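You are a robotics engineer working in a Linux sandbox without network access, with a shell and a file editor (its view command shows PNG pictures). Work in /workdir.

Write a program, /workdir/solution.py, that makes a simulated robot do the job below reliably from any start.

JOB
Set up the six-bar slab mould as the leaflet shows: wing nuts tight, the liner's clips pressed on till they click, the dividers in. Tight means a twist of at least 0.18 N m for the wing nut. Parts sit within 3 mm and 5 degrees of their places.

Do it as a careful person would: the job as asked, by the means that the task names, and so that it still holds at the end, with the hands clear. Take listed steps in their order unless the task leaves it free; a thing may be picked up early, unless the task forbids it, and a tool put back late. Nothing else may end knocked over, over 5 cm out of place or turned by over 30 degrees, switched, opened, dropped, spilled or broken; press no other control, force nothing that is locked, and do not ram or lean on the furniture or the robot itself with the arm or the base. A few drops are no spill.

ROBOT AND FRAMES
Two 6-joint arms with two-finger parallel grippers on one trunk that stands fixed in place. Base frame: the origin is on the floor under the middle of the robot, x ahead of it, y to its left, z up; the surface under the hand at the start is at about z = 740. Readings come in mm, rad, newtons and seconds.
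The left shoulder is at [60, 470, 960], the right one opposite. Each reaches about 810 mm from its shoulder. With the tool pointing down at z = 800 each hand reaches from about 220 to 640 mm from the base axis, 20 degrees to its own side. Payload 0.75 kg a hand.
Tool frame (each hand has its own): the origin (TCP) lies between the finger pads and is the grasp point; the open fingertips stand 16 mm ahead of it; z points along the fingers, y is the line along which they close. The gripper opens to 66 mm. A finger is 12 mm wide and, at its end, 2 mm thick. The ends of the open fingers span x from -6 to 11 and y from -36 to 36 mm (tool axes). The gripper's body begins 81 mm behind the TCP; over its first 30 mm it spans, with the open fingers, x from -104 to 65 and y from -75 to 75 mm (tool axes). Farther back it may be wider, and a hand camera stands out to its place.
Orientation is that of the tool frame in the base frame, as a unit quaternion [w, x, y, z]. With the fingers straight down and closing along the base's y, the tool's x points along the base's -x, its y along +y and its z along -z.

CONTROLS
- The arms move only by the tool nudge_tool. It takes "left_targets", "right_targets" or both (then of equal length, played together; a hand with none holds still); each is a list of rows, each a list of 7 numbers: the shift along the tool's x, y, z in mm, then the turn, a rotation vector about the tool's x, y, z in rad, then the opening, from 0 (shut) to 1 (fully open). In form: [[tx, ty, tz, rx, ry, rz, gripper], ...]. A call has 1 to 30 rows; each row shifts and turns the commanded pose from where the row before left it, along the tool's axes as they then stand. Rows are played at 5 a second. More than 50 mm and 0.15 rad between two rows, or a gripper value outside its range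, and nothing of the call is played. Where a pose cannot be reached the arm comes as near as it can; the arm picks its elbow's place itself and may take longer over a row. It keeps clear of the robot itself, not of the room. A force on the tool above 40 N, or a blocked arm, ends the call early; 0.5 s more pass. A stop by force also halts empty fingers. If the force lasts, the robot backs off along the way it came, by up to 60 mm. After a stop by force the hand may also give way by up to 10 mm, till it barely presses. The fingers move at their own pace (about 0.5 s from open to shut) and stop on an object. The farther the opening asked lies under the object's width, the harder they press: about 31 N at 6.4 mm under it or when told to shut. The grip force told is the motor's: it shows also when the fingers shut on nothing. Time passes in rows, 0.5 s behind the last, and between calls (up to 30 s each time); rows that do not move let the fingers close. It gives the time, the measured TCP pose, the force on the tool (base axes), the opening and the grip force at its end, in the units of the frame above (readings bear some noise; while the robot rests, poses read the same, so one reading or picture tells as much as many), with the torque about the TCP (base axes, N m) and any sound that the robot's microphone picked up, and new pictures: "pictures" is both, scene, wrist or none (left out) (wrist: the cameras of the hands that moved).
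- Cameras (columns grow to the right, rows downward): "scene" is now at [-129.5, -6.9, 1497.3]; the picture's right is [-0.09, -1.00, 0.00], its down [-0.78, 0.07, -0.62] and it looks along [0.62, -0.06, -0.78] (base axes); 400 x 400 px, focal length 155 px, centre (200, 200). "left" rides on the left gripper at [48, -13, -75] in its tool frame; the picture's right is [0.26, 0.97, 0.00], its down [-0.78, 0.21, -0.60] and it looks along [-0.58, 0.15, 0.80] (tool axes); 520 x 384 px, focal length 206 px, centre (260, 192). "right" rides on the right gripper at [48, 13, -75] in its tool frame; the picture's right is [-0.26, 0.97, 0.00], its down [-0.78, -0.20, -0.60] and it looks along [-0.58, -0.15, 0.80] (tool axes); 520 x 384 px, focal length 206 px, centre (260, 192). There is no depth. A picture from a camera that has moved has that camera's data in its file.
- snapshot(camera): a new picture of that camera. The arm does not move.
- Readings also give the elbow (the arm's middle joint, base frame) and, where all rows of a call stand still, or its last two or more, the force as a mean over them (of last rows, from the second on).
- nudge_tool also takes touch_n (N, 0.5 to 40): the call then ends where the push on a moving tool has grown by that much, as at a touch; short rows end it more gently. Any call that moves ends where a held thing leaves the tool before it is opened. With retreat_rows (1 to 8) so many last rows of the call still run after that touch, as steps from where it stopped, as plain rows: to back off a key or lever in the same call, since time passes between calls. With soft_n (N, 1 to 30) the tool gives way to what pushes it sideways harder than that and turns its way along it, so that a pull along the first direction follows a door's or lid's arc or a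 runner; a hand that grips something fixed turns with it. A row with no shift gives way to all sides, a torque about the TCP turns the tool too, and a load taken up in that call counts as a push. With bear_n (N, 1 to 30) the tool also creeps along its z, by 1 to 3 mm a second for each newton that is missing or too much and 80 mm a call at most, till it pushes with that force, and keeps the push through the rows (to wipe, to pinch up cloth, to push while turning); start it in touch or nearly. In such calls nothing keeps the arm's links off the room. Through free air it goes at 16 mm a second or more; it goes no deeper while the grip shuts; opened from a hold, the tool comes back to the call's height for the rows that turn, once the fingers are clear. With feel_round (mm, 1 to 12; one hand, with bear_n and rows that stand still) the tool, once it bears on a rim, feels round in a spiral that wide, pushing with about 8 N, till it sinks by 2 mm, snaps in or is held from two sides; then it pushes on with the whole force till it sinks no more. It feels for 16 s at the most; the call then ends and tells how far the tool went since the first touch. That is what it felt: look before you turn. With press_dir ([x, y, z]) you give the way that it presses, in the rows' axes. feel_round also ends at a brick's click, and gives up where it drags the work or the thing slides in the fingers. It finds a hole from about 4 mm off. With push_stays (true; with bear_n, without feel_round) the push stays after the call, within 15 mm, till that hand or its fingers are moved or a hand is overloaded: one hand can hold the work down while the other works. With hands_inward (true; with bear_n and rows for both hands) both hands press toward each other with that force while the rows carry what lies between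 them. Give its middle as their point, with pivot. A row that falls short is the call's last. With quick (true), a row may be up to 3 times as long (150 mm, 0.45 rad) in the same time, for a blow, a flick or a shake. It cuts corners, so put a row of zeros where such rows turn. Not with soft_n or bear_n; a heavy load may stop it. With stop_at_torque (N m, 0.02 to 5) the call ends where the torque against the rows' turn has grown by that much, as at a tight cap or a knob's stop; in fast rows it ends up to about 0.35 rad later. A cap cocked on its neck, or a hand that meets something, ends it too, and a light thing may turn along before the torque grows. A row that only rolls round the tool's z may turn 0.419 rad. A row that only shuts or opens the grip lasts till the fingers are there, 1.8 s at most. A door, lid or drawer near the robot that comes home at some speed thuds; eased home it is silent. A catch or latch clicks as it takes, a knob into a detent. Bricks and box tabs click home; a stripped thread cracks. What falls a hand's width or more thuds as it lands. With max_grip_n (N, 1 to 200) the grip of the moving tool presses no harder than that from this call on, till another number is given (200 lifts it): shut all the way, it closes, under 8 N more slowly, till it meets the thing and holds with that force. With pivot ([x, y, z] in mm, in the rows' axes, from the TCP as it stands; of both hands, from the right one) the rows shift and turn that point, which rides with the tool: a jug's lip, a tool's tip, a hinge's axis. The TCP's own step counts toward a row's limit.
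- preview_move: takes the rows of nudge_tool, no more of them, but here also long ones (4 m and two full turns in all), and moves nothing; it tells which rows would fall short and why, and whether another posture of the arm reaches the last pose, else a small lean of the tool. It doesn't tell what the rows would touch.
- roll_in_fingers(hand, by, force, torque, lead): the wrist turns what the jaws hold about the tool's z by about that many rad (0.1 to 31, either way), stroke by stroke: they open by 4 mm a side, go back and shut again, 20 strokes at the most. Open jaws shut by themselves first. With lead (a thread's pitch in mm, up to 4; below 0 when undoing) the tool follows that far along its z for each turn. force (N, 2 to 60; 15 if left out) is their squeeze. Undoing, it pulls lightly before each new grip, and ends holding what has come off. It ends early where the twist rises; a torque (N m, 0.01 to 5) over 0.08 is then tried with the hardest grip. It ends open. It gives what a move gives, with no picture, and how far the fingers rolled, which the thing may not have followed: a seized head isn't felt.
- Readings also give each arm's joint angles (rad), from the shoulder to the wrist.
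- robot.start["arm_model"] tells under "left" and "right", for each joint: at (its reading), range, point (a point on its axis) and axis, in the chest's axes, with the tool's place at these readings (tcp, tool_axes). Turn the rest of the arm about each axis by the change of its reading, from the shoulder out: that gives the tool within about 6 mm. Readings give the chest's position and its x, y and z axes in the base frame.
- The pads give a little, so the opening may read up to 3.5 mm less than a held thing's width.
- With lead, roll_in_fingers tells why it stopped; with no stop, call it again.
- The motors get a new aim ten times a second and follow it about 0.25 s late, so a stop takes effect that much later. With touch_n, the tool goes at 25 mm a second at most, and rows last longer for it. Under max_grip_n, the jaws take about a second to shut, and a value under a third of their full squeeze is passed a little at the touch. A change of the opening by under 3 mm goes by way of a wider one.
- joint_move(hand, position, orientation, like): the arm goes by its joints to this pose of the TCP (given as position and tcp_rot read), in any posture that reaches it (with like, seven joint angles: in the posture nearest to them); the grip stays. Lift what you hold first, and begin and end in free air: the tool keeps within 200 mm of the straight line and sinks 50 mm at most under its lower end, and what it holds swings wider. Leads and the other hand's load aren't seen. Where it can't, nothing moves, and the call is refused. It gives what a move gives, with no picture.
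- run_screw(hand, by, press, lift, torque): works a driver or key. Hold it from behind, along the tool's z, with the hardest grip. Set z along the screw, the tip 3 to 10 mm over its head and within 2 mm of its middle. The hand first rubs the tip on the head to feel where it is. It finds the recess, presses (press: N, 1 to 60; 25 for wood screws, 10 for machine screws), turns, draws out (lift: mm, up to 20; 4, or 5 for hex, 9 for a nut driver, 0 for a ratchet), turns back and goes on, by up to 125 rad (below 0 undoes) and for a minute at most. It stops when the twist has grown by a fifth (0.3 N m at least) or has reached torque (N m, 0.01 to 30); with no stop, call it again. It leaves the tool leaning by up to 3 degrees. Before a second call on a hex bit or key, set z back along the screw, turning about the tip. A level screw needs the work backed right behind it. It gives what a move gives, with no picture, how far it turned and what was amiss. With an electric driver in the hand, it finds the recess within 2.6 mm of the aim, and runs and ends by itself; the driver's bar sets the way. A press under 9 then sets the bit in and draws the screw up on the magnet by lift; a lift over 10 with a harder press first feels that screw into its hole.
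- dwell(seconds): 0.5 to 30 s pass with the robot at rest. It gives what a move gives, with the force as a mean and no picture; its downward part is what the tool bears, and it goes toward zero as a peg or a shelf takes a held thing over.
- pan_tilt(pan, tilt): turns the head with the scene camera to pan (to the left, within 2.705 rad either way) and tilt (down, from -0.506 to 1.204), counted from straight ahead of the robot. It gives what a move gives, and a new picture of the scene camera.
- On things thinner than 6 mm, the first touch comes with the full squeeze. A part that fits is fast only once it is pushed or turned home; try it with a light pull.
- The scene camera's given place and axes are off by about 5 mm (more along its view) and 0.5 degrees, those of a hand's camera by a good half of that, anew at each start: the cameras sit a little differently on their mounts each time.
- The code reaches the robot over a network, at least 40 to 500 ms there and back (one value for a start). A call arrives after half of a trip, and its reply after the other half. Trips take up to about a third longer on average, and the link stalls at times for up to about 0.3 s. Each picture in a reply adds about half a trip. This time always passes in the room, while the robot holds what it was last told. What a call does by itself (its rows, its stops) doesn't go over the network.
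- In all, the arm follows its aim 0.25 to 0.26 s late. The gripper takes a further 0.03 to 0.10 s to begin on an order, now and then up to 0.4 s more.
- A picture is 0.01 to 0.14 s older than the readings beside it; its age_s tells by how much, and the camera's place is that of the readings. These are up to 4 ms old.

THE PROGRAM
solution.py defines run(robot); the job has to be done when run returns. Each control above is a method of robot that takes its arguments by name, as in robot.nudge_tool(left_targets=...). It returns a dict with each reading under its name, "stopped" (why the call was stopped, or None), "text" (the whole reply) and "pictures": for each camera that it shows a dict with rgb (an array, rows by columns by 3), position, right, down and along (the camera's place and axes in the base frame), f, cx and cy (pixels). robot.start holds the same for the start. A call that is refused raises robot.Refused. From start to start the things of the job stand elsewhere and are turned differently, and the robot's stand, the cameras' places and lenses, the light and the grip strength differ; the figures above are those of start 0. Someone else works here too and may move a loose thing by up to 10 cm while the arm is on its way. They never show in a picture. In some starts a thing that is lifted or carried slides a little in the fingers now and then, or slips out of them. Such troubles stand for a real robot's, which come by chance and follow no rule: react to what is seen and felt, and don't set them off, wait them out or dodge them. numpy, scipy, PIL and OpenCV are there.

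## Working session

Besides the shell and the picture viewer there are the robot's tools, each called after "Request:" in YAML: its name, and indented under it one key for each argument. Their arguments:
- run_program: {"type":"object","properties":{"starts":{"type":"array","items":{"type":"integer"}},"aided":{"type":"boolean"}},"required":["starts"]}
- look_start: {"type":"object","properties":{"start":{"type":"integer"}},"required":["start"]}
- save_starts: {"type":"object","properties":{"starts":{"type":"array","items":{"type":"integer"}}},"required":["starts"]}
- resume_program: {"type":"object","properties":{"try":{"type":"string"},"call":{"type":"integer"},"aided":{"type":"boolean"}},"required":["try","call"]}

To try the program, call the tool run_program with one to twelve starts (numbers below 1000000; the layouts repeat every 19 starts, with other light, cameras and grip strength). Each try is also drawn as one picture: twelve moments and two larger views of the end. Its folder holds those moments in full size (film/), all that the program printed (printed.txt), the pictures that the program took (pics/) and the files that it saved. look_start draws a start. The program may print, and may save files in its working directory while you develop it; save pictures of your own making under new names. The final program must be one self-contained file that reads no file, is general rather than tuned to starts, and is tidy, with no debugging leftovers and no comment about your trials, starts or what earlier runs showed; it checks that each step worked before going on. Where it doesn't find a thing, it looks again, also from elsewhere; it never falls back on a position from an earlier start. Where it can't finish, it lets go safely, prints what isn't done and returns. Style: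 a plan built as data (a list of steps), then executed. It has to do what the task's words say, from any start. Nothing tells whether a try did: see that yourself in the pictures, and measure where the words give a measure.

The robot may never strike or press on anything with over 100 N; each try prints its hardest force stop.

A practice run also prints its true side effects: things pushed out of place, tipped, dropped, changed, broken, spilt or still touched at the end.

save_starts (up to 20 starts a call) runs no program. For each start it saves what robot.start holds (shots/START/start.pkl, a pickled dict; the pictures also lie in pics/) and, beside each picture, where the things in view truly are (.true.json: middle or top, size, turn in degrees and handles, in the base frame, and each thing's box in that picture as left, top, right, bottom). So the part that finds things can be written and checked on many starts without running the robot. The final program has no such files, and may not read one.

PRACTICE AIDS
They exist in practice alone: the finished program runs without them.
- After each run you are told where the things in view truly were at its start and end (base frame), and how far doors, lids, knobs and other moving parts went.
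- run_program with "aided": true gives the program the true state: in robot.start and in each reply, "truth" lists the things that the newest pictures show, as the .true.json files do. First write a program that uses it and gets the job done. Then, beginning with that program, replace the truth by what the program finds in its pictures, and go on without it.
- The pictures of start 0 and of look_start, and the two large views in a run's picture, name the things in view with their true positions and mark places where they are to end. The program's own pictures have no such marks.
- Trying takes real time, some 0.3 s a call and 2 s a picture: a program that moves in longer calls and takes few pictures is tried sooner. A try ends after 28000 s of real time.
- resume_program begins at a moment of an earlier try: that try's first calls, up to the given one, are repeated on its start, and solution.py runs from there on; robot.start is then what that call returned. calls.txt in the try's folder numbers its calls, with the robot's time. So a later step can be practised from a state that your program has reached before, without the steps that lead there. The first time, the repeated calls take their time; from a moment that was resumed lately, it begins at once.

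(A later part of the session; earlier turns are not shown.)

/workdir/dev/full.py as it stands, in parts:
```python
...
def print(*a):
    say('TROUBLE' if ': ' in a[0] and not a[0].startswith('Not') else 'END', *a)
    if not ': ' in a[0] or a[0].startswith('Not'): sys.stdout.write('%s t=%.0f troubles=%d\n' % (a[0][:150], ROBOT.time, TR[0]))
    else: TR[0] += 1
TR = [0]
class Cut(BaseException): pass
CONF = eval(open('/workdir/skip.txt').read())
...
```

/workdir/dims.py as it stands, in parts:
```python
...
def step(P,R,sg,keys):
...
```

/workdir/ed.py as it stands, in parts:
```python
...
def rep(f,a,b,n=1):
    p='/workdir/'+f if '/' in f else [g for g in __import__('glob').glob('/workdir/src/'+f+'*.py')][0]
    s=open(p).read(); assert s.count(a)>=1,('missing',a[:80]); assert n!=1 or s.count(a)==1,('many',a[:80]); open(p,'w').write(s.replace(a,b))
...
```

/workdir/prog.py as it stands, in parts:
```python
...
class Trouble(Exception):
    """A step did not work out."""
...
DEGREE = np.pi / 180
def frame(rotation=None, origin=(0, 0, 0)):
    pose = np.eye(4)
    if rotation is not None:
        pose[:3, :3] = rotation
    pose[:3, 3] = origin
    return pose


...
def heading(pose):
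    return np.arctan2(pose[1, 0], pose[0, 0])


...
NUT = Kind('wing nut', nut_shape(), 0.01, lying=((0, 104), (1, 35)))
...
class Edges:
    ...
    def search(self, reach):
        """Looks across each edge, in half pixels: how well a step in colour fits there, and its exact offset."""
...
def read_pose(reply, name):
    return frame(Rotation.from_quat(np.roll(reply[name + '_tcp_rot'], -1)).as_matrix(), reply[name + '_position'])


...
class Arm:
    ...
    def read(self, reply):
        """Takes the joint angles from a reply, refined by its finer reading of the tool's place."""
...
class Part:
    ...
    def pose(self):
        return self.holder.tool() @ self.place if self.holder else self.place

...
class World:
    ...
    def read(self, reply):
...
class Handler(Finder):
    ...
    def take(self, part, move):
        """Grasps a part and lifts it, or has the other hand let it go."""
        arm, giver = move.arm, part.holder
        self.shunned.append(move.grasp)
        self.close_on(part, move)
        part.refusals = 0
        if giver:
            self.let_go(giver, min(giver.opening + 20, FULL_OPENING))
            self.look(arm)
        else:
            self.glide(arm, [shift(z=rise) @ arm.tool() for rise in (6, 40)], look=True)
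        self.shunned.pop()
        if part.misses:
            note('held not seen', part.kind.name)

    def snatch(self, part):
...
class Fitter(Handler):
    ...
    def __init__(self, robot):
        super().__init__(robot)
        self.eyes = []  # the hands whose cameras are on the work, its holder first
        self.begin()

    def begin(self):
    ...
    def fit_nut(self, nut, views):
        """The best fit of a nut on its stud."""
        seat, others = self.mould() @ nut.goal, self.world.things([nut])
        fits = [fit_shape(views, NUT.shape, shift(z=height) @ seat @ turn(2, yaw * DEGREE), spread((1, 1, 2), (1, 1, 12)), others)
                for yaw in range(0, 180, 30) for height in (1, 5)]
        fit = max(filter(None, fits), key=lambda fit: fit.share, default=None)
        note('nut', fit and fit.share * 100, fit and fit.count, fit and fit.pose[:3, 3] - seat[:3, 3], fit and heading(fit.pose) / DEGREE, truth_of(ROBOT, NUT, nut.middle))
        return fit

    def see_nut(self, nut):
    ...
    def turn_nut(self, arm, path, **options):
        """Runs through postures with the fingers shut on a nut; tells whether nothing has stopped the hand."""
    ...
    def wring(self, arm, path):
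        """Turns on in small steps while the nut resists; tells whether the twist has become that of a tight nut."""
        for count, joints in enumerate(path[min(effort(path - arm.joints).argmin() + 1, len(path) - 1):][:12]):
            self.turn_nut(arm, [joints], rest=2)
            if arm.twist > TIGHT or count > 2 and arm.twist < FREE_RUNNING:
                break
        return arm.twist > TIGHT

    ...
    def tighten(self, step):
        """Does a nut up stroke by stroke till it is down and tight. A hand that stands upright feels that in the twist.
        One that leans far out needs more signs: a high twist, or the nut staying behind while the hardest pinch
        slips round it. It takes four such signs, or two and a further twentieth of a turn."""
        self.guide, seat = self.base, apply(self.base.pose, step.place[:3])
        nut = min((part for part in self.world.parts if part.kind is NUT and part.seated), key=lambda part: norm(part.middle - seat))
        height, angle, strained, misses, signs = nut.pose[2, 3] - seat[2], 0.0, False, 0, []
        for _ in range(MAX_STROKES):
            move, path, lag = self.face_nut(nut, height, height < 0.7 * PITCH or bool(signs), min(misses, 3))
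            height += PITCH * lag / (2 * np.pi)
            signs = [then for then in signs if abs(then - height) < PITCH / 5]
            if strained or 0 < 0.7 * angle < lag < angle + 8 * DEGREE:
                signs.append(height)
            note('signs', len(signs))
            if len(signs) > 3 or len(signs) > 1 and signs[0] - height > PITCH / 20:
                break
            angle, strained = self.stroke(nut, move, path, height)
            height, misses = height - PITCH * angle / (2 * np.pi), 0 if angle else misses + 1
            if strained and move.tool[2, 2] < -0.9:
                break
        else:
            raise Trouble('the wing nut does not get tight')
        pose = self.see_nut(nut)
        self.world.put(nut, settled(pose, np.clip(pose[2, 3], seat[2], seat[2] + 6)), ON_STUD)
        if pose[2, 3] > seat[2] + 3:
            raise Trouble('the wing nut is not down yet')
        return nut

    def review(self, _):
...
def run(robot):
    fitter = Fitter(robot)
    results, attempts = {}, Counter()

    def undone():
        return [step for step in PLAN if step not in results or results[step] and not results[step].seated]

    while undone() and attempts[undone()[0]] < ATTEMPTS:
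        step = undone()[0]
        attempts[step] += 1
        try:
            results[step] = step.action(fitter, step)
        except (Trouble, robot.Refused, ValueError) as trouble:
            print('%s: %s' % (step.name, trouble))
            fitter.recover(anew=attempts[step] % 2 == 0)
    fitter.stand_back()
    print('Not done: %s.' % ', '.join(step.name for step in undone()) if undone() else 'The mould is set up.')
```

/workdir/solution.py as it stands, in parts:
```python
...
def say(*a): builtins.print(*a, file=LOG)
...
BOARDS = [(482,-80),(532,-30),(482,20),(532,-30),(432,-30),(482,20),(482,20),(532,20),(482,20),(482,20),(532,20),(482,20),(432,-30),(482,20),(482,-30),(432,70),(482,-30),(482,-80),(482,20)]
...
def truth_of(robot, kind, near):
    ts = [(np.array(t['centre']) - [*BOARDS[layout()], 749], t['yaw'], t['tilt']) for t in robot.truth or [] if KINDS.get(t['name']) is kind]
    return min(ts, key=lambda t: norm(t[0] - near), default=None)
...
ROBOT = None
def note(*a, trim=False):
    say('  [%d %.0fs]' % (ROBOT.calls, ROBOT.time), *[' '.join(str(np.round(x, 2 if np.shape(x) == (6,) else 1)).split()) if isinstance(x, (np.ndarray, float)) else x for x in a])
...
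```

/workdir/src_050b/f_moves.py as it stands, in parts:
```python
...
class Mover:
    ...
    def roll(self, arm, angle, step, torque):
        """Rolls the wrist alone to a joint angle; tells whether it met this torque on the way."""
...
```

```bash
cd /workdir && cat src/g_find.py; grep -n "twist" src/d_arm.py; grep -n "RANDOM =" src/*.py
```

```text
# ---------------------------------------------------------------- finding things

BACKDROPS = [MATERIALS.index(name) for name in ('table', 'green', 'base', 'wood', 'batten', 'white', 'blue')]
LOOK_ALIKE = {'wood': ('wood', 'base', 'batten', 'hole'), 'blue': ('blue',), 'white': ('white',),
              'steel': ('steel', 'black', 'hole', 'room'), 'black': ('steel', 'black', 'hole', 'room')}


def map_of(view, image, xs, ys, z):
    """An image laid on the plane at height z; NaN where that is out of view, or behind the robot or a known thing."""
    local = apply(inverse(view.camera), np.stack(np.broadcast_arrays(xs[:, None], ys, z), -1))
    pixels = view.pixels(local)
    covered = (lookup(view.hidden, pixels, 1.0) > 0.01) | (lookup(view.depth, pixels) < local[..., 2] - 6)
    return np.where(covered, np.nan, lookup(image, pixels))


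def board_maps(picture, xs, ys):
    """Two maps that are positive where a picture shows the board's green and the base's pale wood, else negative."""
    view = View(picture, read_camera(picture))
    view.hidden[view.rgb.max(2) < 55] = 1
    light, (_, redness, blueness) = view.tones[..., 0], np.moveaxis(view.tones - np.median(view.tones, (0, 1)), -1, 0)
    green = ramp(-redness, 0.06, 0.22)
    pale = np.maximum(ramp(light, 5.15, 5.4), ramp(redness - blueness, 0.4, 0.8) * ramp(light, 4.8, 5.1))
    return [np.nan_to_num(map_of(view, image, xs, ys, 749 + z) - 0.5) for image, z in ((green, 0), (pale, BASE_TOP))]


def find_board(pictures):
    """The rough pose of the green board, with the pale base on it, in the robot's frame."""
    xs, ys = np.arange(100.0, 900, 4), np.arange(-760.0, 760, 4)
    green, pale = np.sum([board_maps(picture, xs, ys) for picture in pictures], 0, np.float32)
    x, y = np.meshgrid(np.arange(-200.0, 201, 4), np.arange(-480.0, 481, 4), indexing='ij')
    best = (-np.inf,)
    for yaw in np.arange(-8, 9) * DEGREE:
        u, v = x * np.cos(yaw) + y * np.sin(yaw), y * np.cos(yaw) - x * np.sin(yaw)
        score = 0
        for image, inside in ((green, np.minimum(150 - np.abs(u), 425 - np.abs(v))),
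                              (pale, np.minimum(95 - np.abs(u - BASE_X), 145 - np.abs(v)))):
            rim = (np.clip(inside / 4, -1, 1) * (np.abs(inside) < 35)).astype(np.float32)
            score = score + cv2.matchTemplate(image, rim, cv2.TM_CCORR)
        i, j = np.unravel_index(score.argmax(), score.shape)
        best = max(best, (score[i, j], xs[i] + 200, ys[j] + 480, yaw))
    return shift(best[1], best[2], 749) @ turn(2, best[3])


def ramp(values, low, high):
    return np.clip((values - low) / (high - low), 0, 1)


def grown(mask, pixels):
    return cv2.dilate(mask.astype(np.uint8), np.ones((2 * pixels + 1,) * 2)) > 0


def ground(x, y):
    """The height of the board or the table at a place."""
    return np.where((np.abs(x) < 150) & (np.abs(y) < 425), 0.0, TABLE)


def strangeness(view, material, faces_up):
    """How much each pixel differs from the bare surface that should be there."""
    result, small = np.full(material.shape, np.inf, np.float32), view.tones[::4, ::4]
    for index, up in product(BACKDROPS, (True, False)):
        region, hue = (material == index) & (faces_up == up), (TOP_TONES if up else SIDE_TONES)[index, 1:]
        bare = (region & (view.hidden == 0))[::4, ::4] & (norm(small[..., 1:] - hue) < 1.5 * HUE_SPREAD[index])
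        if bare.sum() > 20:
            usual = middle = np.median(small[bare], 0)
            for width in (0.35, 0.2, 0.12):
                weight = bare * np.exp(-(norm(small - usual) / width) ** 2)
                total, weight = (cv2.GaussianBlur(image, (0, 0), 5) for image in (small * weight[..., None], weight))
                usual = (total + 0.02 * middle) / (weight[..., None] + 0.02)
            distance = norm((view.tones - cv2.resize(usual, tuple(view.size))) * np.float32([1, 1.5, 1.5]))
            result = np.where(grown(region, 4), np.minimum(result, distance), result)
    return result


def shown(view, material):
    """For each pixel, from 0 to 1, whether it has the colour of wood, of a divider or of the liner's rim."""
    warmth = view.tones[..., 1] - view.tones[..., 2]
    if material == 'wood':
        return ramp(warmth, 0.45, 0.85) * (0.3 + 0.7 * ramp(view.tones[..., 0] - np.median(view.tones[..., 0]), -0.35, 0))
    if material == 'blue':
        return ramp(-warmth, 0.3, 0.7)
    return ramp(cv2.morphologyEx(view.tones[..., 0], cv2.MORPH_TOPHAT, np.ones((11, 11))), 0.04, 0.25) * ramp(-warmth, -0.6, -0.35)


def new_edges(view, kind, things):
    """For each pixel, from 0 to 1, whether a sharp edge in the colour of a kind shows; NaN where known things have edges."""
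    depth, behind, faces_up = view.backdrop(things)
    other_face, farther, contrast = (cv2.morphologyEx(image.astype(np.float32), cv2.MORPH_GRADIENT, np.ones((3, 3)))
                                     for image in (2 * behind + faces_up, depth, view.tones))
    busy = grown((other_face > 0) | (farther > 25) | (behind == MATERIALS.index('wood')) & faces_up, 2)
    sharp = ramp(norm(contrast) - cv2.blur(norm(contrast), (13, 13)), 0.05, 0.16) * ~busy * (view.hidden == 0)
    sharp *= grown(shown(view, kind.material) > 0.2, 3) if kind.lying else 1
    return np.where(busy, np.nan, cv2.dilate(sharp, np.ones((3, 3))))


def evidence(view, kind, things):
    """For each pixel, from 0 to 1, whether it shows the material of a kind; NaN where a known thing looks alike."""
    depth, behind, faces_up = view.backdrop(things)
    view.depth = depth.astype(np.float32)
    if kind.small:
        warmth = view.tones[..., 1] - view.tones[..., 2]
        likely = ramp(strangeness(view, behind, faces_up), 0.08, 0.3) * ramp(-np.abs(warmth - 0.1), -0.9, -0.6)
    else:
        likely = shown(view, kind.material)
    alike = grown(np.isin(behind, [MATERIALS.index(name) for name in LOOK_ALIKE[kind.material]]), 3)
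    return np.where(alike, np.nan, cv2.dilate(likely.astype(np.float32), np.ones((2, 2)))).astype(np.float32)


def stencil(kind, pose, cell):
    """Weights that add up what lies within the outline of a part's upper half, less what lies round it."""
    size = int((kind.shape.radius + 10) / cell)
    inside, top = np.zeros((2 * size + 1,) * 2, np.uint8), apply(pose, kind.shape.points)[:, 2].max()
    for points in (apply(pose, solid.points) for solid in kind.shape.solids):
        if points[:, 2].max() > 0.45 * top:
            cv2.fillConvexPoly(inside, cv2.convexHull(np.int32((points[:, 1::-1] / cell + size) * 8)), 1, shift=3)
    gap = ndimage.distance_transform_edt(inside == 0) * cell
    around = (gap > 1.5 * cell) & (gap < 10 + cell)
    return (inside / inside.sum() - around / around.sum()).astype(np.float32)


def agreement(views, clues, xs, ys, z):
    """A map of how far all views agree that there is something at height z."""
    layers = np.array([map_of(view, clue, xs, ys, z) for view, clue in zip(views, clues)])
    total = np.nansum(np.log(0.15 + layers), 0) + 0.7 * np.log(0.3)
    return (np.exp(total / (np.isfinite(layers).sum(0) + 0.7)) - 0.15).astype(np.float32)


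def without_lines(image, length):
    """Takes out lines along the board's axes that are so many cells long: edges and shadows."""
    return image - np.maximum(*(ndimage.grey_opening(image, size) for size in ((1, length), (length, 1))))


def guesses(views, clues, kind, things, xs, ys):
    """Poses in an area at which the views agree on the material and outline of a kind, the likeliest first."""
    cell, shares, turns = (1.5, (0.3, 0.85), 12) if kind.small else (2.5, (1.0,), 60)
    xs, ys = (np.arange(low, high, cell, dtype=np.float32) for low, high in (xs, ys))
    floor = heights(things, xs, ys) if kind.small else ground(xs[:, None], ys)
    best, which, poses = np.zeros(floor.shape, np.float32), np.zeros(floor.shape, int), []
    for rest in kind.rests()[:1 if kind.small else 2]:
        height = apply(rest, kind.shape.points)[:, 2].max()
        maps = [np.mean([agreement(views, clues, xs, ys, level + share * height) for share in shares], 0)
                for level in ([floor] if kind.small else [0, TABLE])]
        maps = [without_lines(maps[0], 55)] if kind.small else maps
        for pose in turn(2, np.arange(turns) * np.pi / turns) @ rest:
            matches = [cv2.filter2D(image, -1, stencil(kind, pose, cell), borderType=cv2.BORDER_CONSTANT) for image in maps]
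            match = np.where(floor == 0, matches[0], matches[-1])
            which[match > best], best = len(poses), np.maximum(best, match)
            poses.append(pose)
    best[leaflet_height(xs[:, None], ys) > 30] = 0
    if kind.small:
        best[grown(floor > 5, 6)] *= 0.5  # known things cast shadows
    while best.max() > 0.1:
        i, j = np.unravel_index(best.argmax(), best.shape)
        pose = shift(xs[i], ys[j], floor[i, j]) @ poses[which[i, j]]
        yield pose
        outline = cv2.convexHull(apply(pose, kind.shape.points)[:, 1::-1].astype(np.float32))
        taken = cv2.fillConvexPoly(np.zeros(best.shape, np.uint8), np.int32((outline - (ys[0], xs[0])) / cell), 1)
        best[grown(taken, 5)] = 0


def on_line(point, way):
    return frame(Rotation.align_vectors([way], [X])[0].as_matrix(), point)


def layings(shape):
    """Poses in which one of the long edges of a shape's box runs along the x axis, through the origin."""
    edges = [edge[::s] for edge in block(*zip(shape.low, shape.high), 'room').edges for s in BOTH if norm(edge[1] - edge[0]) > 100]
    places = [on_line(start + share * (end - start), unit(end - start)) for start, end in edges for share in np.linspace(0.1, 0.9, 17)]
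    return (turn(0, np.arange(0, 360, 10) * DEGREE)[:, None] @ inverse(np.array(places))).reshape(-1, 4, 4)


def tumbled(views, kind, things, xs, ys):
    """Poses of any slant that a large part may have in an area: laid along lines in space on which the views show edges."""
    cell, shape, clues = 3.0, kind.shape, [new_edges(view, kind, things) for view in views]
    xs, ys, zs = (np.arange(low, high, cell, dtype=np.float32) for low, high in (xs, ys, (TABLE, 160)))
    space = np.stack([np.nansum([map_of(view, clue, xs, ys, z) - 0.3 for view, clue in zip(views, clues)], 0) for z in zs], -1)
    space = np.sqrt(np.maximum(space, 0)) * (leaflet_height(xs[:, None], ys) < 30)[..., None]
    corner, dots = np.array([xs[0], ys[0], zs[0]]), shape.dots[::len(shape.dots) // 90]

    def support(points):
        return ndimage.map_coordinates(space, ((points - corner) / cell).T, order=1).mean(0)

    peaks = corner + cell * np.column_stack(np.unravel_index(np.argpartition(-space, 2000, None)[:2000], space.shape))
    starts, ends = peaks[RANDOM.integers(2000, size=(2, 60000))]
    ways = unit(ends - starts)
    worth = support(starts[:, None] + ways[:, None] * np.arange(0, 90, 7)[:, None]) * (norm(ends - starts) > 20)
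    for _ in range(6):
        start, way = starts[worth.argmax()], ways[worth.argmax()]
        poses = on_line(start + 42 * way, way) @ layings(shape)
        for size in (4, 3, 2, 1):
            poses = poses[np.argsort(-support(apply(poses, dots)))[:30]]
            steps = np.array([from_vector(step) for step in RANDOM.standard_normal((30, 6)) * size / np.repeat((1, 70), 3)])
            poses = np.concatenate([poses, (poses[:, None] @ steps).reshape(-1, 4, 4)])
        yield poses[support(apply(poses, dots)).argmax()]
        worth[(norm(np.cross(starts - start, way)) < 16) & (np.abs(ways @ way) > 0.95)] = 0


def best_views(views, points, things, count):
    """The views that show most of some points, from near by and from different sides."""
    worth, directions = [], []
    for view in views:
        local = apply(inverse(view.camera), points)
        depth = cast(view.camera, things, local[:, :2] / np.maximum(local[:, 2:], 1))[0]
        shown = (lookup(view.hidden, view.pixels(local)[None], 1.0)[0] == 0) & (depth > local[:, 2] - 3) & (local[:, 2] > 20)
        worth.append(shown.mean() ** 2 / norm(local).mean())
        directions.append(unit(view.camera[:3, 3] - points.mean(0)))
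    worth, chosen = np.array(worth), []
    while worth.max() > 0 and len(chosen) < count:
        chosen.append(worth.argmax())
        worth *= 1 - 0.5 * np.exp(-(norm(np.array(directions) - directions[chosen[-1]]) / 0.3) ** 2)
        worth[chosen] = 0
    return [views[i] for i in chosen]


def about_middle(kind, pose, covariance):
    """A covariance that is given about a part's middle in the board's axes, in the part's own axes."""
    carry = adjoint(frame(pose[:3, :3].T, kind.shape.centre))
    return carry @ covariance @ carry.T


def overlaps(kind, pose, things):
    """Whether a part at this pose would be inside something else."""
    points = apply(pose, np.vstack([0.7 * solid.skin(kind.shape.radius / 5) + 0.3 * solid.points.mean(0) for solid in kind.shape.solids]))
    for shape, other in things:
        local = apply(inverse(other), points)
        inside = norm(local - shape.centre) < 0.8 * shape.radius if shape.radius < 40 else depth_outside(shape, local) < -1.5
        if inside.mean() > 0.15:
            return True
    return False


def identify(views, kind, guess, things, enough):
    """The best fit of a kind near a guess. It is tried in more and more poses until a share of its edges is `enough`."""
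    views = best_views(views, apply(guess, kind.shape.skin(kind.shape.radius / 3)), things, 5)
    middle, fits = apply(guess, kind.shape.centre), []

    def attempt(pose, covariance, tries=1):
        fit = best_fit(views, kind.shape, pose, about_middle(kind, pose, covariance), things, tries)
        if fit and fit.count > 25 and not overlaps(kind, fit.pose, things):
            fits.append(fit)
            fits.sort(key=lambda fit: -fit.merit - 0.03 * fit.pose[2, 2])

    if kind.small:
        place = shift(*middle[:2], apply(guess, kind.shape.points)[:, 2].min()) @ turn(2, heading(guess))
        rounds = [[place @ turn(2, yaw * DEGREE) @ rest for yaw in range(0, 360 if number else 180, 45)]
                  for number, rest in enumerate(kind.rests())]
    else:
        flips = [turn(axis, np.pi) for axis in range(3)]
        poses = [guess] + [guess @ frame(None, kind.shape.centre) @ flip @ frame(None, -kind.shape.centre) for flip in flips]
        rounds = [[pose for pose in poses if kind.material == 'wood' or pose[2, 2] > -0.6]]  # the others never stand on their heads
    for poses in rounds:
        for pose in poses:
            attempt(pose, spread((5, 5, 3), (9, 9, 14)) if kind.small else spread((4, 4, 2), 2))
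        if fits and fits[0].share >= enough:
            return fits[0]
    for fit in fits[:3]:
        attempt(fit.pose, spread(3, 14) if kind.small else spread(6, 4), 4)
    return fits[0] if fits else None


def find(views, kind, things, area, count, hints=()):
    """Fits of up to so many parts of a kind that are not among the known things; `hints` are poses to try first."""
    clues, fits = [evidence(view, kind, things) for view in views], []
    likely = islice(guesses(views, clues, kind, things, *area), count + 2 + 8 * kind.small)
    for guess in chain(hints, likely, () if kind.small else tumbled(views, kind, things, *area)):
        fit = identify(views, kind, guess, things + [(kind.shape, fit.pose) for fit in fits], 0.62)
        fits += [fit] if fit and fit.merit > (0.55 if kind is NUT else 0.5) else []
        if sum(fit.merit > (0.62 if kind is NUT else 0.54) for fit in fits) >= count:
            break
    return sorted(fits, key=lambda fit: -fit.merit)[:count]


STOCK = {LONG_WALL: 2, END_WALL: 2, LINER: 1, LONG_DIVIDER: 1, SHORT_DIVIDER: 2, CLIP: 4, NUT: 4}  # the large ones first
WORK_AREA = np.array([(-200, 330), (-600, 600)])
SURVEY_SPOTS = np.array([(30, 20), (0, 80), (-120, 40), (-120, 200), (-120, 340), (-100, 460), (0, 330), (80, 460),
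                         (130, 330), (90, 190)])  # of the left hand; those of the right one are mirrored


class Finder(Mover):
    """Looks for parts."""

    def discover(self, views, kind, area, hints=()):
        """Notes the parts of a kind that the views show in an area and that are not known yet."""
        wanted = STOCK[kind] - sum(part.kind is kind for part in self.world.parts)
        fits = find(views, kind, self.world.things(), area, wanted, hints) if wanted else []
        for fit in fits:
            note('found', kind.name, fit.share * 100, apply(fit.pose, kind.shape.centre), np.degrees(np.arccos(fit.pose[2, 2])))
            pose = max((fit.pose @ twin for twin in kind.twins), key=lambda pose: pose[2, 2])
            self.world.add(kind, pose, about_middle(kind, pose, spread(1.5, 3 if kind.small else 1)))
        return fits

    def explore(self):
        """Looks over the whole table with both hands; a second time it does so from other places."""
        views = []
        for arm in self.world.arms:
            self.park(self.world.other(arm))
            spots = SURVEY_SPOTS + RANDOM.uniform(-50, 50, SURVEY_SPOTS.shape) * self.world.surveyed
            views += self.survey(arm, spots * (1, arm.side))
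        if min(arm.sightings for arm in self.world.arms) < 10:
            raise Trouble('the hand cameras do not find the board')
        for kind in STOCK:
            self.discover(views, kind, WORK_AREA)
        self.world.surveyed = True

    def circle(self, target, distances, slant, count):
        """Pictures of a point from different sides, by the free hand that gets there best."""
        def ease(arm):
            return np.sort(np.r_[self.viewpoints(arm, target, distances)[1], np.full(100, 20)])[:100].mean()
        arm, terrain = min((arm for arm in self.world.arms if not arm.held), key=ease), Terrain(self.world)
        views = []
        for _ in range(count):
            joints, cost, directions = self.viewpoints(arm, target, distances)
            cost += (np.arccos(directions[:, 2]) / DEGREE - slant) ** 2 / 300
            cost += 5 * (terrain.clearance(target + directions[:, None] * np.arange(30, 140, 6)[:, None], 1) < 0)
            for view in views:
                cost += 5 * np.exp(-(norm(directions - unit(view.camera[:3, 3] - target)) / (slant * DEGREE)) ** 2)
            views.append(self.travel(arm, self.first_free(arm, joints, cost), grip=FULL_OPENING, look=True))
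        return views

    def seek(self, part, hints):
        """Looks for a lost part round the place where it was last."""
        target = np.r_[np.clip(part.middle[:2], *WORK_AREA.T), 20]
        area = np.clip(target[:2, None] + np.array([-1, 1]) * (150 + part.kind.shape.radius), WORK_AREA[:, :1], WORK_AREA[:, 1:])
        views = []
        for distances, slant in (((240, 300), 25), ((200, 260), 45)):
            views += self.circle(target, distances, slant, 3)
            if self.discover(views, part.kind, area, hints):
                return

    def inspect(self, part):
        """Makes sure from close by how a small part lies."""
        views = self.circle(part.middle, (140, 180), 45, 2)
        fit = identify(views, part.kind, part.pose, self.world.things([part]), 0.88)
        note('inspect', fit and (fit.share * 100, apply(fit.pose, part.kind.shape.centre).round(), (heading(fit.pose) / DEGREE).round(), np.degrees(np.arccos(fit.pose[2, 2])).round()), truth_of(ROBOT, part.kind, part.middle))
        if fit is None or fit.share < 0.6:
            self.world.lose(part)
            raise Trouble('the %s is not where it was' % part.kind.name)
        self.world.put(part, fit.pose, about_middle(part.kind, fit.pose, spread(1.5, 3)))
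        part.inspected = True
62:        self.twist = reply[self.name + '_ft_torque'][2]
src/c_vision.py:5:RANDOM = np.random.default_rng(0)
```

```bash
cd /workdir && grep -h -E "STEP tighten|signs [1-9]|review wing" runs/054_start15[239]/log.txt | cut -c1-170 | head -60; grep -A400 "STEP tighten the far left" runs/054_start152/log.txt | grep -B14 "STEP put in the liner" | cut -c1-190; python3 -m pyflakes --version
```

```text
STEP tighten the near left wing nut [180 390s cpu 87 mem 410]
STEP tighten the near right wing nut [278 649s cpu 108 mem 410]
STEP tighten the far left wing nut [347 841s cpu 120 mem 410]
  [552 1312s] signs 1
  [556 1323s] signs 1
  [560 1335s] signs 1
  [566 1349s] signs 2
  [572 1364s] signs 3
  [578 1379s] signs 4
STEP tighten the far right wing nut [610 1459s cpu 155 mem 410]
  [886 2075s] review wing nut 1 [1.9 1.4 0.4] 1 (array([116., 126.,  86.]), 119.0, 0)
  [886 2075s] review wing nut 2 [2.4 5.3 0.2] 0 (array([ 113., -130.,   86.]), 174.0, 0)
  [886 2075s] review wing nut 2 [37.8 22.1 0.3] 0 (array([ -35., -129.,   86.]), 8.0, 0)
  [886 2075s] review wing nut 1 [15.6 30.9 0.3] 0 (array([-32., 127.,  86.]), 48.0, 0)
STEP tighten the near left wing nut [166 360s cpu 81 mem 409]
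STEP tighten the near right wing nut [242 564s cpu 98 mem 409]
STEP tighten the far left wing nut [305 741s cpu 108 mem 409]
  [505 1168s] signs 1
  [512 1184s] signs 2
  [520 1201s] signs 3
  [527 1216s] signs 4
STEP tighten the far right wing nut [568 1300s cpu 141 mem 409]
  [728 1654s] signs 1
  [736 1671s] signs 2
  [743 1686s] signs 3
  [749 1700s] signs 4
  [944 2108s] review wing nut 3 [2.6 3.4 0.4] 0 (array([-33., 128.,  86.]), -69.0, 0)
  [944 2108s] review wing nut 2 [1.4 2.6 0.4] 0 (array([115., 127.,  86.]), -52.0, 0)
  [944 2108s] review wing nut 1 [3.2 5.1 0.3] 0 (array([ 114., -129.,   86.]), 176.0, 0)
  [944 2108s] review wing nut 2 [36. 16.5 0.5] 0 (array([ 114., -129.,   86.]), 176.0, 0)
STEP tighten the near left wing nut [170 384s cpu 90 mem 415]
STEP tighten the near right wing nut [250 606s cpu 112 mem 415]
STEP tighten the far left wing nut [315 783s cpu 123 mem 415]
  [464 1104s] signs 1
  [470 1118s] signs 2
  [477 1134s] signs 3
  [484 1149s] signs 4
STEP tighten the far right wing nut [515 1219s cpu 149 mem 415]
  [661 1526s] signs 1
  [666 1536s] signs 1
  [714 1638s] signs 1
  [721 1654s] signs 2
  [727 1668s] signs 3
  [733 1683s] signs 4
  [925 2090s] review wing nut 1 [0.3 1.1 0.2] 0 (array([-35., 129.,  86.]), 70.0, 0)
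  [929 2103s] review wing nut 3 [3.2 3.7 0.5] 0 (array([113., 130.,  86.]), -58.0, 0)
  [929 2103s] review wing nut 5 [1.6 4.4 0.1] 0 (array([ -32., -127.,   86.]), 1.0, 0)
  [929 2103s] review wing nut 3 [36.8 18.4 0.4] 0 (array([ 116., -126.,   86.]), 5.0, 0)
  [692 1657s] turn 2 [-0.08, 0.03, -0.01] [7.3, 3.1, 0.1] 50.4 [0. 0. 0.]
  [694 1662s] nut 92.0 131 [ 0.6 -0.5 0.7] 105.4 (array([ 114., -130.,   86.]), -75.0, 0)
  [694 1662s] signs 0
  [696 1666s] stroke right 0.3 12.6 True 12.0 lean 20.4 155 [ 1.5 0.5 -0.2] (array([ 113., -130.,   86.]), -74.0, 0)
   !! 697 nudge_tool stopped in row 24 (right hand): the torque grew by the amount asked; the commanded pose is now the measured one
      play 697 right 31 e [ -43. -250.  483.   85. -473. -745.] w 11.4 [ 0.58  1.05  0.61 -0.37  1.48  1.5 ]
  [697 1672s] turn 31 [-0.1, 0.12, -0.15] [2.6, 1.9, 5.2] 11.4 [-0.4 -2.2 0. ]
  [699 1675s] turn 1 [0.12, 0.19, 0.38] [-3.1, -1.8, 0.8] 11.4 [ 0.8 -0.2 0.1]
  [700 1676s] turn 1 [0.25, 0.08, 0.38] [-5.2, -5.1, -0.1] 11.4 [ 0.7 -0.5 0.2]
  [701 1678s] turn 1 [0.25, 0.02, 0.43] [-5.7, -5.5, 1.0] 11.7 [ 0.6 -0.5 0.4]
  [702 1679s] turn 1 [0.28, -0.02, 0.47] [-6.5, -5.9, 0.6] 11.7 [ 0.7 -0.7 0.3]
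  [703 1680s] turn 1 [0.35, -0.05, 0.56] [-7.9, -6.8, 0.3] 12.0 [ 0.6 -0.9 0.2]
  [704 1682s] turn 2 [0.06, -0.1, 0.0] [-3.6, -2.2, -0.6] 50.1 [0. 0. 0.]
  [707 1688s] nut 86.6 281 [-0. 0. 0.1] -5.0 (array([ 113., -130.,   86.]), 174.0, 0)
STEP put in the liner [707 1688s cpu 166 mem 410]
python3.13: No module named pyflakes
```

```bash
cd /workdir && cp -r src src_056 && cat > p11.py <<'E'
from ed import *
rep('i_', """        if part.misses:
            note('held not seen', part.kind.name)
""", """        note('held misses', part.misses)
""")
rep('i_', """        fit = max(filter(None, fits), key=lambda fit: fit.share, default=None)
        note('nut', fit and fit.share * 100, fit and fit.count, fit and fit.pose[:3, 3] - seat[:3, 3], fit and heading(fit.pose) / DEGREE, truth_of(ROBOT, NUT, nut.middle))
        return fit
""", """        note('nut', [(fit.share * 100, fit.count, fit.pose[:3, 3] - seat[:3, 3], heading(fit.pose) / DEGREE) for fit in sorted(filter(None, fits), key=lambda fit: -fit.share)[:1]], truth_of(ROBOT, NUT, nut.middle))
        return max(filter(None, fits), key=lambda fit: fit.share, default=None)
""")
rep('i_', """        self.eyes = []  # the hands whose cameras are on the work, its holder first
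""", """        self.eyes = []  # the hands whose cameras are on the work, its holder first
        self.peak_twist = 0.0  # on the present nut
""")
rep('i_', """            self.turn_nut(arm, [joints], rest=2)
""", """            self.turn_nut(arm, [joints], rest=2)
            self.peak_twist = max(self.peak_twist, arm.twist)
""")
rep('i_', """        height, angle, strained, misses, signs = nut.pose[2, 3] - seat[2], 0.0, False, 0, []
""", """        height, angle, strained, misses, signs = nut.pose[2, 3] - seat[2], 0.0, False, 0, []
        self.peak_twist = 0.0
""")
rep('i_', """            raise Trouble('the wing nut is not down yet')
""", """            raise Trouble('the wing nut is not down yet')
        print('         it is down, and the twist on it has read %.2f N m' % self.peak_twist)
""")
rep('j_', """        attempts[step] += 1
""", """        attempts[step] += 1
        print('%5.0f s  %s' % (fitter.reply['time'], step.name))
""")
rep('j_', """            print('%s: %s' % (step.name, trouble))
""", """            print('         trouble: %s' % trouble)
""")
E
python3 p11.py
python3 - <<'E'
s=open('/workdir/dev/full.py').read()
s=s.replace("""    say('TROUBLE' if ': ' in a[0] and not a[0].startswith('Not') else 'END', *a)
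    if not ': ' in a[0] or a[0].startswith('Not'): sys.stdout.write('%s t=%.0f troubles=%d\\n' % (a[0][:150], ROBOT.time, TR[0]))
    else: TR[0] += 1
""","""    if 'trouble:' in a[0]: say('TROUBLE', a[0].strip()[9:]); TR[0] += 1
    elif a[0].startswith(('Not', 'The')): say('END', *a); sys.stdout.write('%s t=%.0f troubles=%d\\n' % (a[0][:150], ROBOT.time, TR[0]))
    elif 'twist' in a[0]: say(*a)
""")
open('/workdir/dev/full.py','w').write(s)
open('/workdir/build.py','w').write('''import sys,glob,re
src=''.join(open(f).read() for f in sorted(glob.glob('/workdir/src/*.py')))
open('/workdir/prog.py','w').write(src)
if len(sys.argv)>1:
    if sys.argv[1]=='final':
        out=''.join(l for l in src.splitlines(True) if not l.lstrip().startswith('note('))
        assert not re.search(r'\\bnote\\(|ROBOT|truth|BOARDS|layout',out)
    else:
        out=src+'\\n\\n'+''.join(open('/workdir/dev/%s.py'%n).read() for n in ('harness','draw','state'))+'\\n'+open('/workdir/dev/%s.py'%sys.argv[1]).read()
    compile(out,'solution.py','exec')
    open('/workdir/solution.py','w').write(out)
''')
open('/workdir/lint.py','w').write('''import ast,builtins,re,symtable,collections
s=open('/workdir/solution.py').read(); t=ast.parse(s)
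top=set(dir(builtins))
st=symtable.symtable(s,'s','exec'); top|={x.get_name() for x in st.get_symbols() if x.is_assigned() or x.is_imported() or x.is_namespace()}
def walk(tb):
    for x in tb.get_symbols():
        if x.is_global() and x.is_referenced() and x.get_name() not in top: print('undefined',x.get_name(),tb.get_name())
    for c in tb.get_children(): walk(c)
walk(st)
for f in ast.walk(t):
    if isinstance(f,ast.FunctionDef):
        st_={n.id for n in ast.walk(f) if isinstance(n,ast.Name) and isinstance(n.ctx,ast.Store)}|{a.arg for a in f.args.args}
        ld={n.id for n in ast.walk(f) if isinstance(n,ast.Name) and isinstance(n.ctx,ast.Load)}
        for n in st_-ld-{'_','self'}: print('unused',n,'in',f.name)
w=collections.Counter(re.findall(r'\\w+',s))
for n in ast.walk(t):
    nm=n.name if isinstance(n,(ast.FunctionDef,ast.ClassDef,ast.alias)) else n.attr if isinstance(n,ast.Attribute) and isinstance(n.ctx,ast.Store) else n.id if isinstance(n,ast.Name) and isinstance(n.ctx,ast.Store) else None
    if nm and w[nm]==1 and not nm.startswith('__'): print('once',nm)
print(len(s.splitlines()),'lines; longest',max(map(len,s.splitlines())))
''')
E
python3 build.py final && python3 lint.py && cat src/d_arm.py && sed -n 1,233p src/c_vision.py | grep -n '#\|"""' | cut -c1-170
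```

```text
unused cost in by_table
once read_pose
once run
once numpy
once project
once Y
2578 lines; longest 159


# ---------------------------------------------------------------- one arm

FULL_OPENING = 66.0
UPPER_ARM, FOREARM, HAND_LENGTH = np.hypot(60, 300), 300.0, 200.0
JOINT_RANGE = np.array([[-1.2, 2.2], [-1.7, 1.21], [0.1, 2.9], [-2.9, 2.9], [-1.75, 2.0], [-2.98, 2.98]])
SAG = np.array([0, 2.65, 2.0, 19, 7, 0]) * 1e-3  # rad for each N m of weight
FRICTION = np.array([5, 4.7, 3.5, 1.5, 2, 6]) * 1e-3  # rad that a joint trails its command
FRICTION_BY_LOAD = np.array([0, 1, 1, 0, 0, 0]) * 1e-3
LEVER = np.array([500, 500, 400, 120, 200, 80])  # roughly how far the hand moves for one rad of each joint
FOREARM_SKIN = rod(0, 0, 42, (0, FOREARM), 'black').skin(20)


def read_pose(reply, name):
    return frame(Rotation.from_quat(np.roll(reply[name + '_tcp_rot'], -1)).as_matrix(), reply[name + '_position'])


def read_camera(picture):
    axes = np.column_stack([picture[axis] for axis in ('right', 'down', 'along')])
    return frame(Rotation.from_matrix(axes).as_matrix(), picture['position'])


class Arm:
    """Kinematics of an arm, with what has been learnt about its errors."""

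    def __init__(self, name, side, reply, board):
        self.name, self.side = name, side
        self.shoulder = shift(60, 470 * side, 960)
        self.base = inverse(board) @ self.shoulder
        self.offsets, self.wobble = np.zeros(6), np.zeros(6)
        self.held, self.grasp, self.hold, self.grip = None, None, 0.0, FULL_OPENING
        self.sightings, self.tints = 0, []
        self.read(reply)
        self.mount = inverse(self.shoulder @ self.links(self.joints)[6]) @ read_camera(reply['pictures'][name])
        self.aim = None  # the joint angles of the commanded pose, while they are known
        self.drift = np.zeros(6)  # how far they have been found to stray since the last absolute move

    def links(self, joints):
        """Frames of the six joints and of the tool, from the shoulder."""
        pose, frames = np.eye(4), []
        for i, link in enumerate((0, 0, (60, 0, 300), (0, 0, FOREARM), 0, 0)):
            angle = joints[..., i]
            pose = pose @ frame(None, link) @ (turn(1, angle) if i in (1, 2, 4) else turn(2, -self.side * angle))
            frames.append(pose)
        return frames + [pose @ shift(z=HAND_LENGTH)]

    def axes(self, frames):
        """A point on each joint's axis, and its direction."""
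        return (np.array([pose[:3, 3] for pose in frames[:6]]),
                np.array([pose[:3, 1] if i in (1, 2, 4) else -self.side * pose[:3, 2] for i, pose in enumerate(frames[:6])]))

    def read(self, reply):
        """Takes the joint angles from a reply, refined by its finer reading of the tool's place."""
        joints = np.delete(reply[self.name + '_joint angles'], 2)
        frames = self.links(joints)
        origins, axes = self.axes(frames)
        jacobian = np.cross(axes, frames[6][:3, 3] - origins).T
        miss = reply[self.name + '_position'] - apply(self.shoulder, frames[6][:3, 3])
        self.joints = joints + jacobian.T @ np.linalg.solve(jacobian @ jacobian.T + 300 ** 2 * np.eye(3), miss)
        self.opening = reply[self.name + '_grip_width']
        self.twist = reply[self.name + '_ft_torque'][2]

    def tool(self, joints=None):
        joints = self.joints if joints is None else joints
        return self.base @ self.links(joints + self.offsets)[6] @ from_vector(self.wobble)

    def camera(self):
        return self.tool() @ self.mount

    def solve(self, poses, near=None):
        """Joint angles for tool poses, and how awkward they are: infinitely so out of reach."""
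        poses = inverse(self.base) @ poses @ inverse(from_vector(self.wobble))
        wrist = poses[..., :3, 3] - HAND_LENGTH * poses[..., :3, 2]
        distance, bend = norm(wrist), np.arctan2(60, 300)
        yaw = np.arctan2(wrist[..., 1], wrist[..., 0])
        shoulder = np.arctan2(norm(wrist[..., :2]), wrist[..., 2]) - bend - np.arccos(
            np.clip((UPPER_ARM ** 2 + distance ** 2 - FOREARM ** 2) / (2 * UPPER_ARM * distance), -1, 1))
        elbow = bend + np.arccos(np.clip((distance ** 2 - UPPER_ARM ** 2 - FOREARM ** 2) / (2 * UPPER_ARM * FOREARM), -1, 1))
        rest = inverse(turn(2, yaw) @ turn(1, shoulder + elbow)) @ poses
        choices = np.stack([np.stack([
            -self.side * yaw, shoulder, elbow, -self.side * np.arctan2(s * rest[..., 1, 2], s * rest[..., 0, 2]),
            s * np.arccos(np.clip(rest[..., 2, 2], -1, 1)),
            -self.side * np.arctan2(s * rest[..., 2, 1], -s * rest[..., 2, 0])], -1) for s in BOTH]) - self.offsets
        room = np.minimum(choices - JOINT_RANGE[:, 0], JOINT_RANGE[:, 1] - choices).min(-1)
        cost = (np.maximum(distance - 570, 0) / 20) ** 2 + 3 * np.exp(-(choices[..., 4] / 0.25) ** 2)
        cost = cost + 0.15 * choices[..., 3] ** 2 + 1.5 * (choices[..., 4] < 0) + np.exp(-np.maximum(room, 0) / 0.1)
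        cost = np.where((room > 0) & (distance < 603), cost, np.inf)
        flipped = np.argmin(cost if near is None else norm((choices - near)[..., :5]), axis=0) == 1
        return np.where(flipped[..., None], choices[1], choices[0]), np.where(flipped, cost[1], cost[0])

    def weight(self, joints, push=0.0):
        """Torque about each joint, in N m, of gravity and of pushing down with so many newtons."""
        frames = self.links(joints)
        point = apply(self.held.place, self.held.kind.shape.centre) if self.held else (0, 0, 16)
        masses = [(1, 0.8, (42, 0, 210)), (2, 0.75, (0, 0, 195)), (6, 0.9, (-8, 0, -110)),
                  (6, (self.held.kind.mass if self.held else 0.0) - push / 9.81, point)]
        origins, axes = self.axes(frames)
        return sum((np.cross(apply(frames[link], centre) - origins, -9.81e-3 * mass * Z) * axes).sum(1)
                   * (np.arange(6) <= link) for link, mass, centre in masses)

    def command(self, joints, before, push=0.0):
        """The command that brings the soft joints from `before` to `joints`."""
        weight = self.weight(joints, push)
        way = np.clip((joints - before) * LEVER / 0.3, -1, 1)
        return joints - SAG * weight + way * (FRICTION + FRICTION_BY_LOAD * np.abs(weight))

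    def trim(self, joints):
        """The commanded pose drifts from call to call. Learns how far, after a move to `joints` through free air."""
        change = 0.4 * (self.joints - joints)
        self.aim, self.drift = self.aim + change, self.drift + change
        if norm(change * LEVER) > 6 or norm(self.drift * LEVER) > 14:
            self.aim = None

    def shape(self, opening=None):
        return hand_shape(round(self.opening if opening is None else opening), self.side)

    def fills_jaws(self, place):
        """Whether the held part, at this pose in the tool, is as wide between the pads as the fingers stand apart."""
        points = apply(place, self.held.kind.shape.skin(2))
        between = points[(np.abs(points[:, 0]) < 7) & (points[:, 2] < 16), 1]
        return len(between) > 0 and np.ptp(between) > self.opening - 2

    def cloud(self, joints, step=12, opening=None):
        """Points on the hand, on what it holds and on the forearm."""
        points = self.shape(opening).skin(step)
        if self.held:
            points = np.vstack([points, apply(self.held.place, self.held.kind.shape.skin(step))])
        frames = self.links(joints + self.offsets)
        return np.concatenate([apply(self.base @ frames[6], points), apply(self.base @ frames[2], FOREARM_SKIN)], -2)
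3:# ---------------------------------------------------------------- pictures and edges
6:MODEL_ERROR = 0.22  # mm
12:    """Brightness, redness and blueness, on a scale that a change of light only shifts."""
23:    """A picture with the pose of its camera; `hidden` marks the pixels that show the robot."""
42:        """What the known things put behind each pixel: its depth, its material and whether it faces up."""
48:        """The camera's colour cast, from how the green board shows."""
54:        """The pixels within the outlines of convex clouds of points."""
66:        """Hides what is dark or grey within the outlines of these clouds."""
75:    """Follows rays (x/z, y/z in the camera) into things, given as (shape, pose).
77:    Returns for each ray the depth, the thing's number, its material and the normal of the face that it hits."""
106:    """Points on the visible edges of one shape in one view, and what should show on either side of them."""
143:        """Looks across each edge, in half pixels: how well a step in colour fits there, and its exact offset."""
166:    """A shape laid on pictures: its pose, what they tell about it, and the share of its edges that was found."""
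174:        """The share, less what chance may add to it when there are few edges."""
179:    """Draws poses and breeds the best ones: finds the right edges where many lie within `doubt` pixels."""
197:    """Moves a shape, within the prior covariance of its believed pose, until its edges lie on those of the views."""
230:    """The best of several fits that begin at different poses."""
```

```bash
cd /workdir && grep -n -A3 "def project" src/*.py && python3 - <<'E'
from ed import *
rep('d_', '''def read_pose(reply, name):
    return frame(Rotation.from_quat(np.roll(reply[name + '_tcp_rot'], -1)).as_matrix(), reply[name + '_position'])


''', '')
import re
s=open('src/c_vision.py').read()
s2=re.sub(r"    def project\(.*?\n\n", "", s, count=1, flags=re.S)
print(len(s)-len(s2)); open('src/c_vision.py','w').write(s2)
E
grep -n "project\|read_pose" dev/*.py | cut -c1-140; python3 build.py final && python3 lint.py; sed -n 20,52p src/c_vision.py
```

```text
src/c_vision.py:38:    def project(self, points):
src/c_vision.py-39-        return self.pixels(apply(inverse(self.camera), points))
src/c_vision.py-40-
src/c_vision.py-41-    def backdrop(self, things):
96
unused cost in by_table
once run
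once numpy
once Y
2571 lines; longest 159


class View:
    """A picture with the pose of its camera; `hidden` marks the pixels that show the robot."""

    def __init__(self, picture, camera):
        self.camera, self.focal = camera, picture['f']
        self.middle = np.array([picture['cx'], picture['cy']]) - 0.5
        self.rgb = cv2.GaussianBlur(picture['rgb'].astype(np.float32), (0, 0), 0.6)
        self.light = cv2.GaussianBlur((picture['rgb'].astype(np.float32) / 255) ** 2.2, (0, 0), 0.6)
        self.tones = tones(self.rgb)
        self.size = np.array(self.rgb.shape[1::-1])
        self.hidden = np.zeros(self.rgb.shape[:2], np.float32)
        self.depth = np.full(self.hidden.shape, 1e6, np.float32)

    def pixels(self, local):
        return local[..., :2] / np.maximum(local[..., 2:], 1.0) * self.focal + self.middle

    def backdrop(self, things):
        """What the known things put behind each pixel: its depth, its material and whether it faces up."""
        pixels = np.stack(np.meshgrid(*(np.arange(1.5, size, 4) for size in self.size)), -1)
        depth, _, material, normal = cast(self.camera, things, (pixels.reshape(-1, 2) - self.middle) / self.focal)
        return [values.reshape(pixels.shape[:2]).repeat(4, 0).repeat(4, 1) for values in (depth, material, normal[:, 2] > 0.7)]

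    def green_tint(self, things):
        """The camera's colour cast, from how the green board shows."""
        hues = (self.tones[(self.backdrop(things)[1] == GREEN) & (self.hidden == 0)] - TOP_TONES[GREEN]) * (0, 1, 1)
        hues = hues[norm(hues) < 0.35]
        return np.median(hues, 0) if len(hues) else np.zeros(3)

    def outline(self, clouds, grow=0):
        """The pixels within the outlines of convex clouds of points."""
        mask = np.zeros(self.hidden.shape, np.uint8)
```

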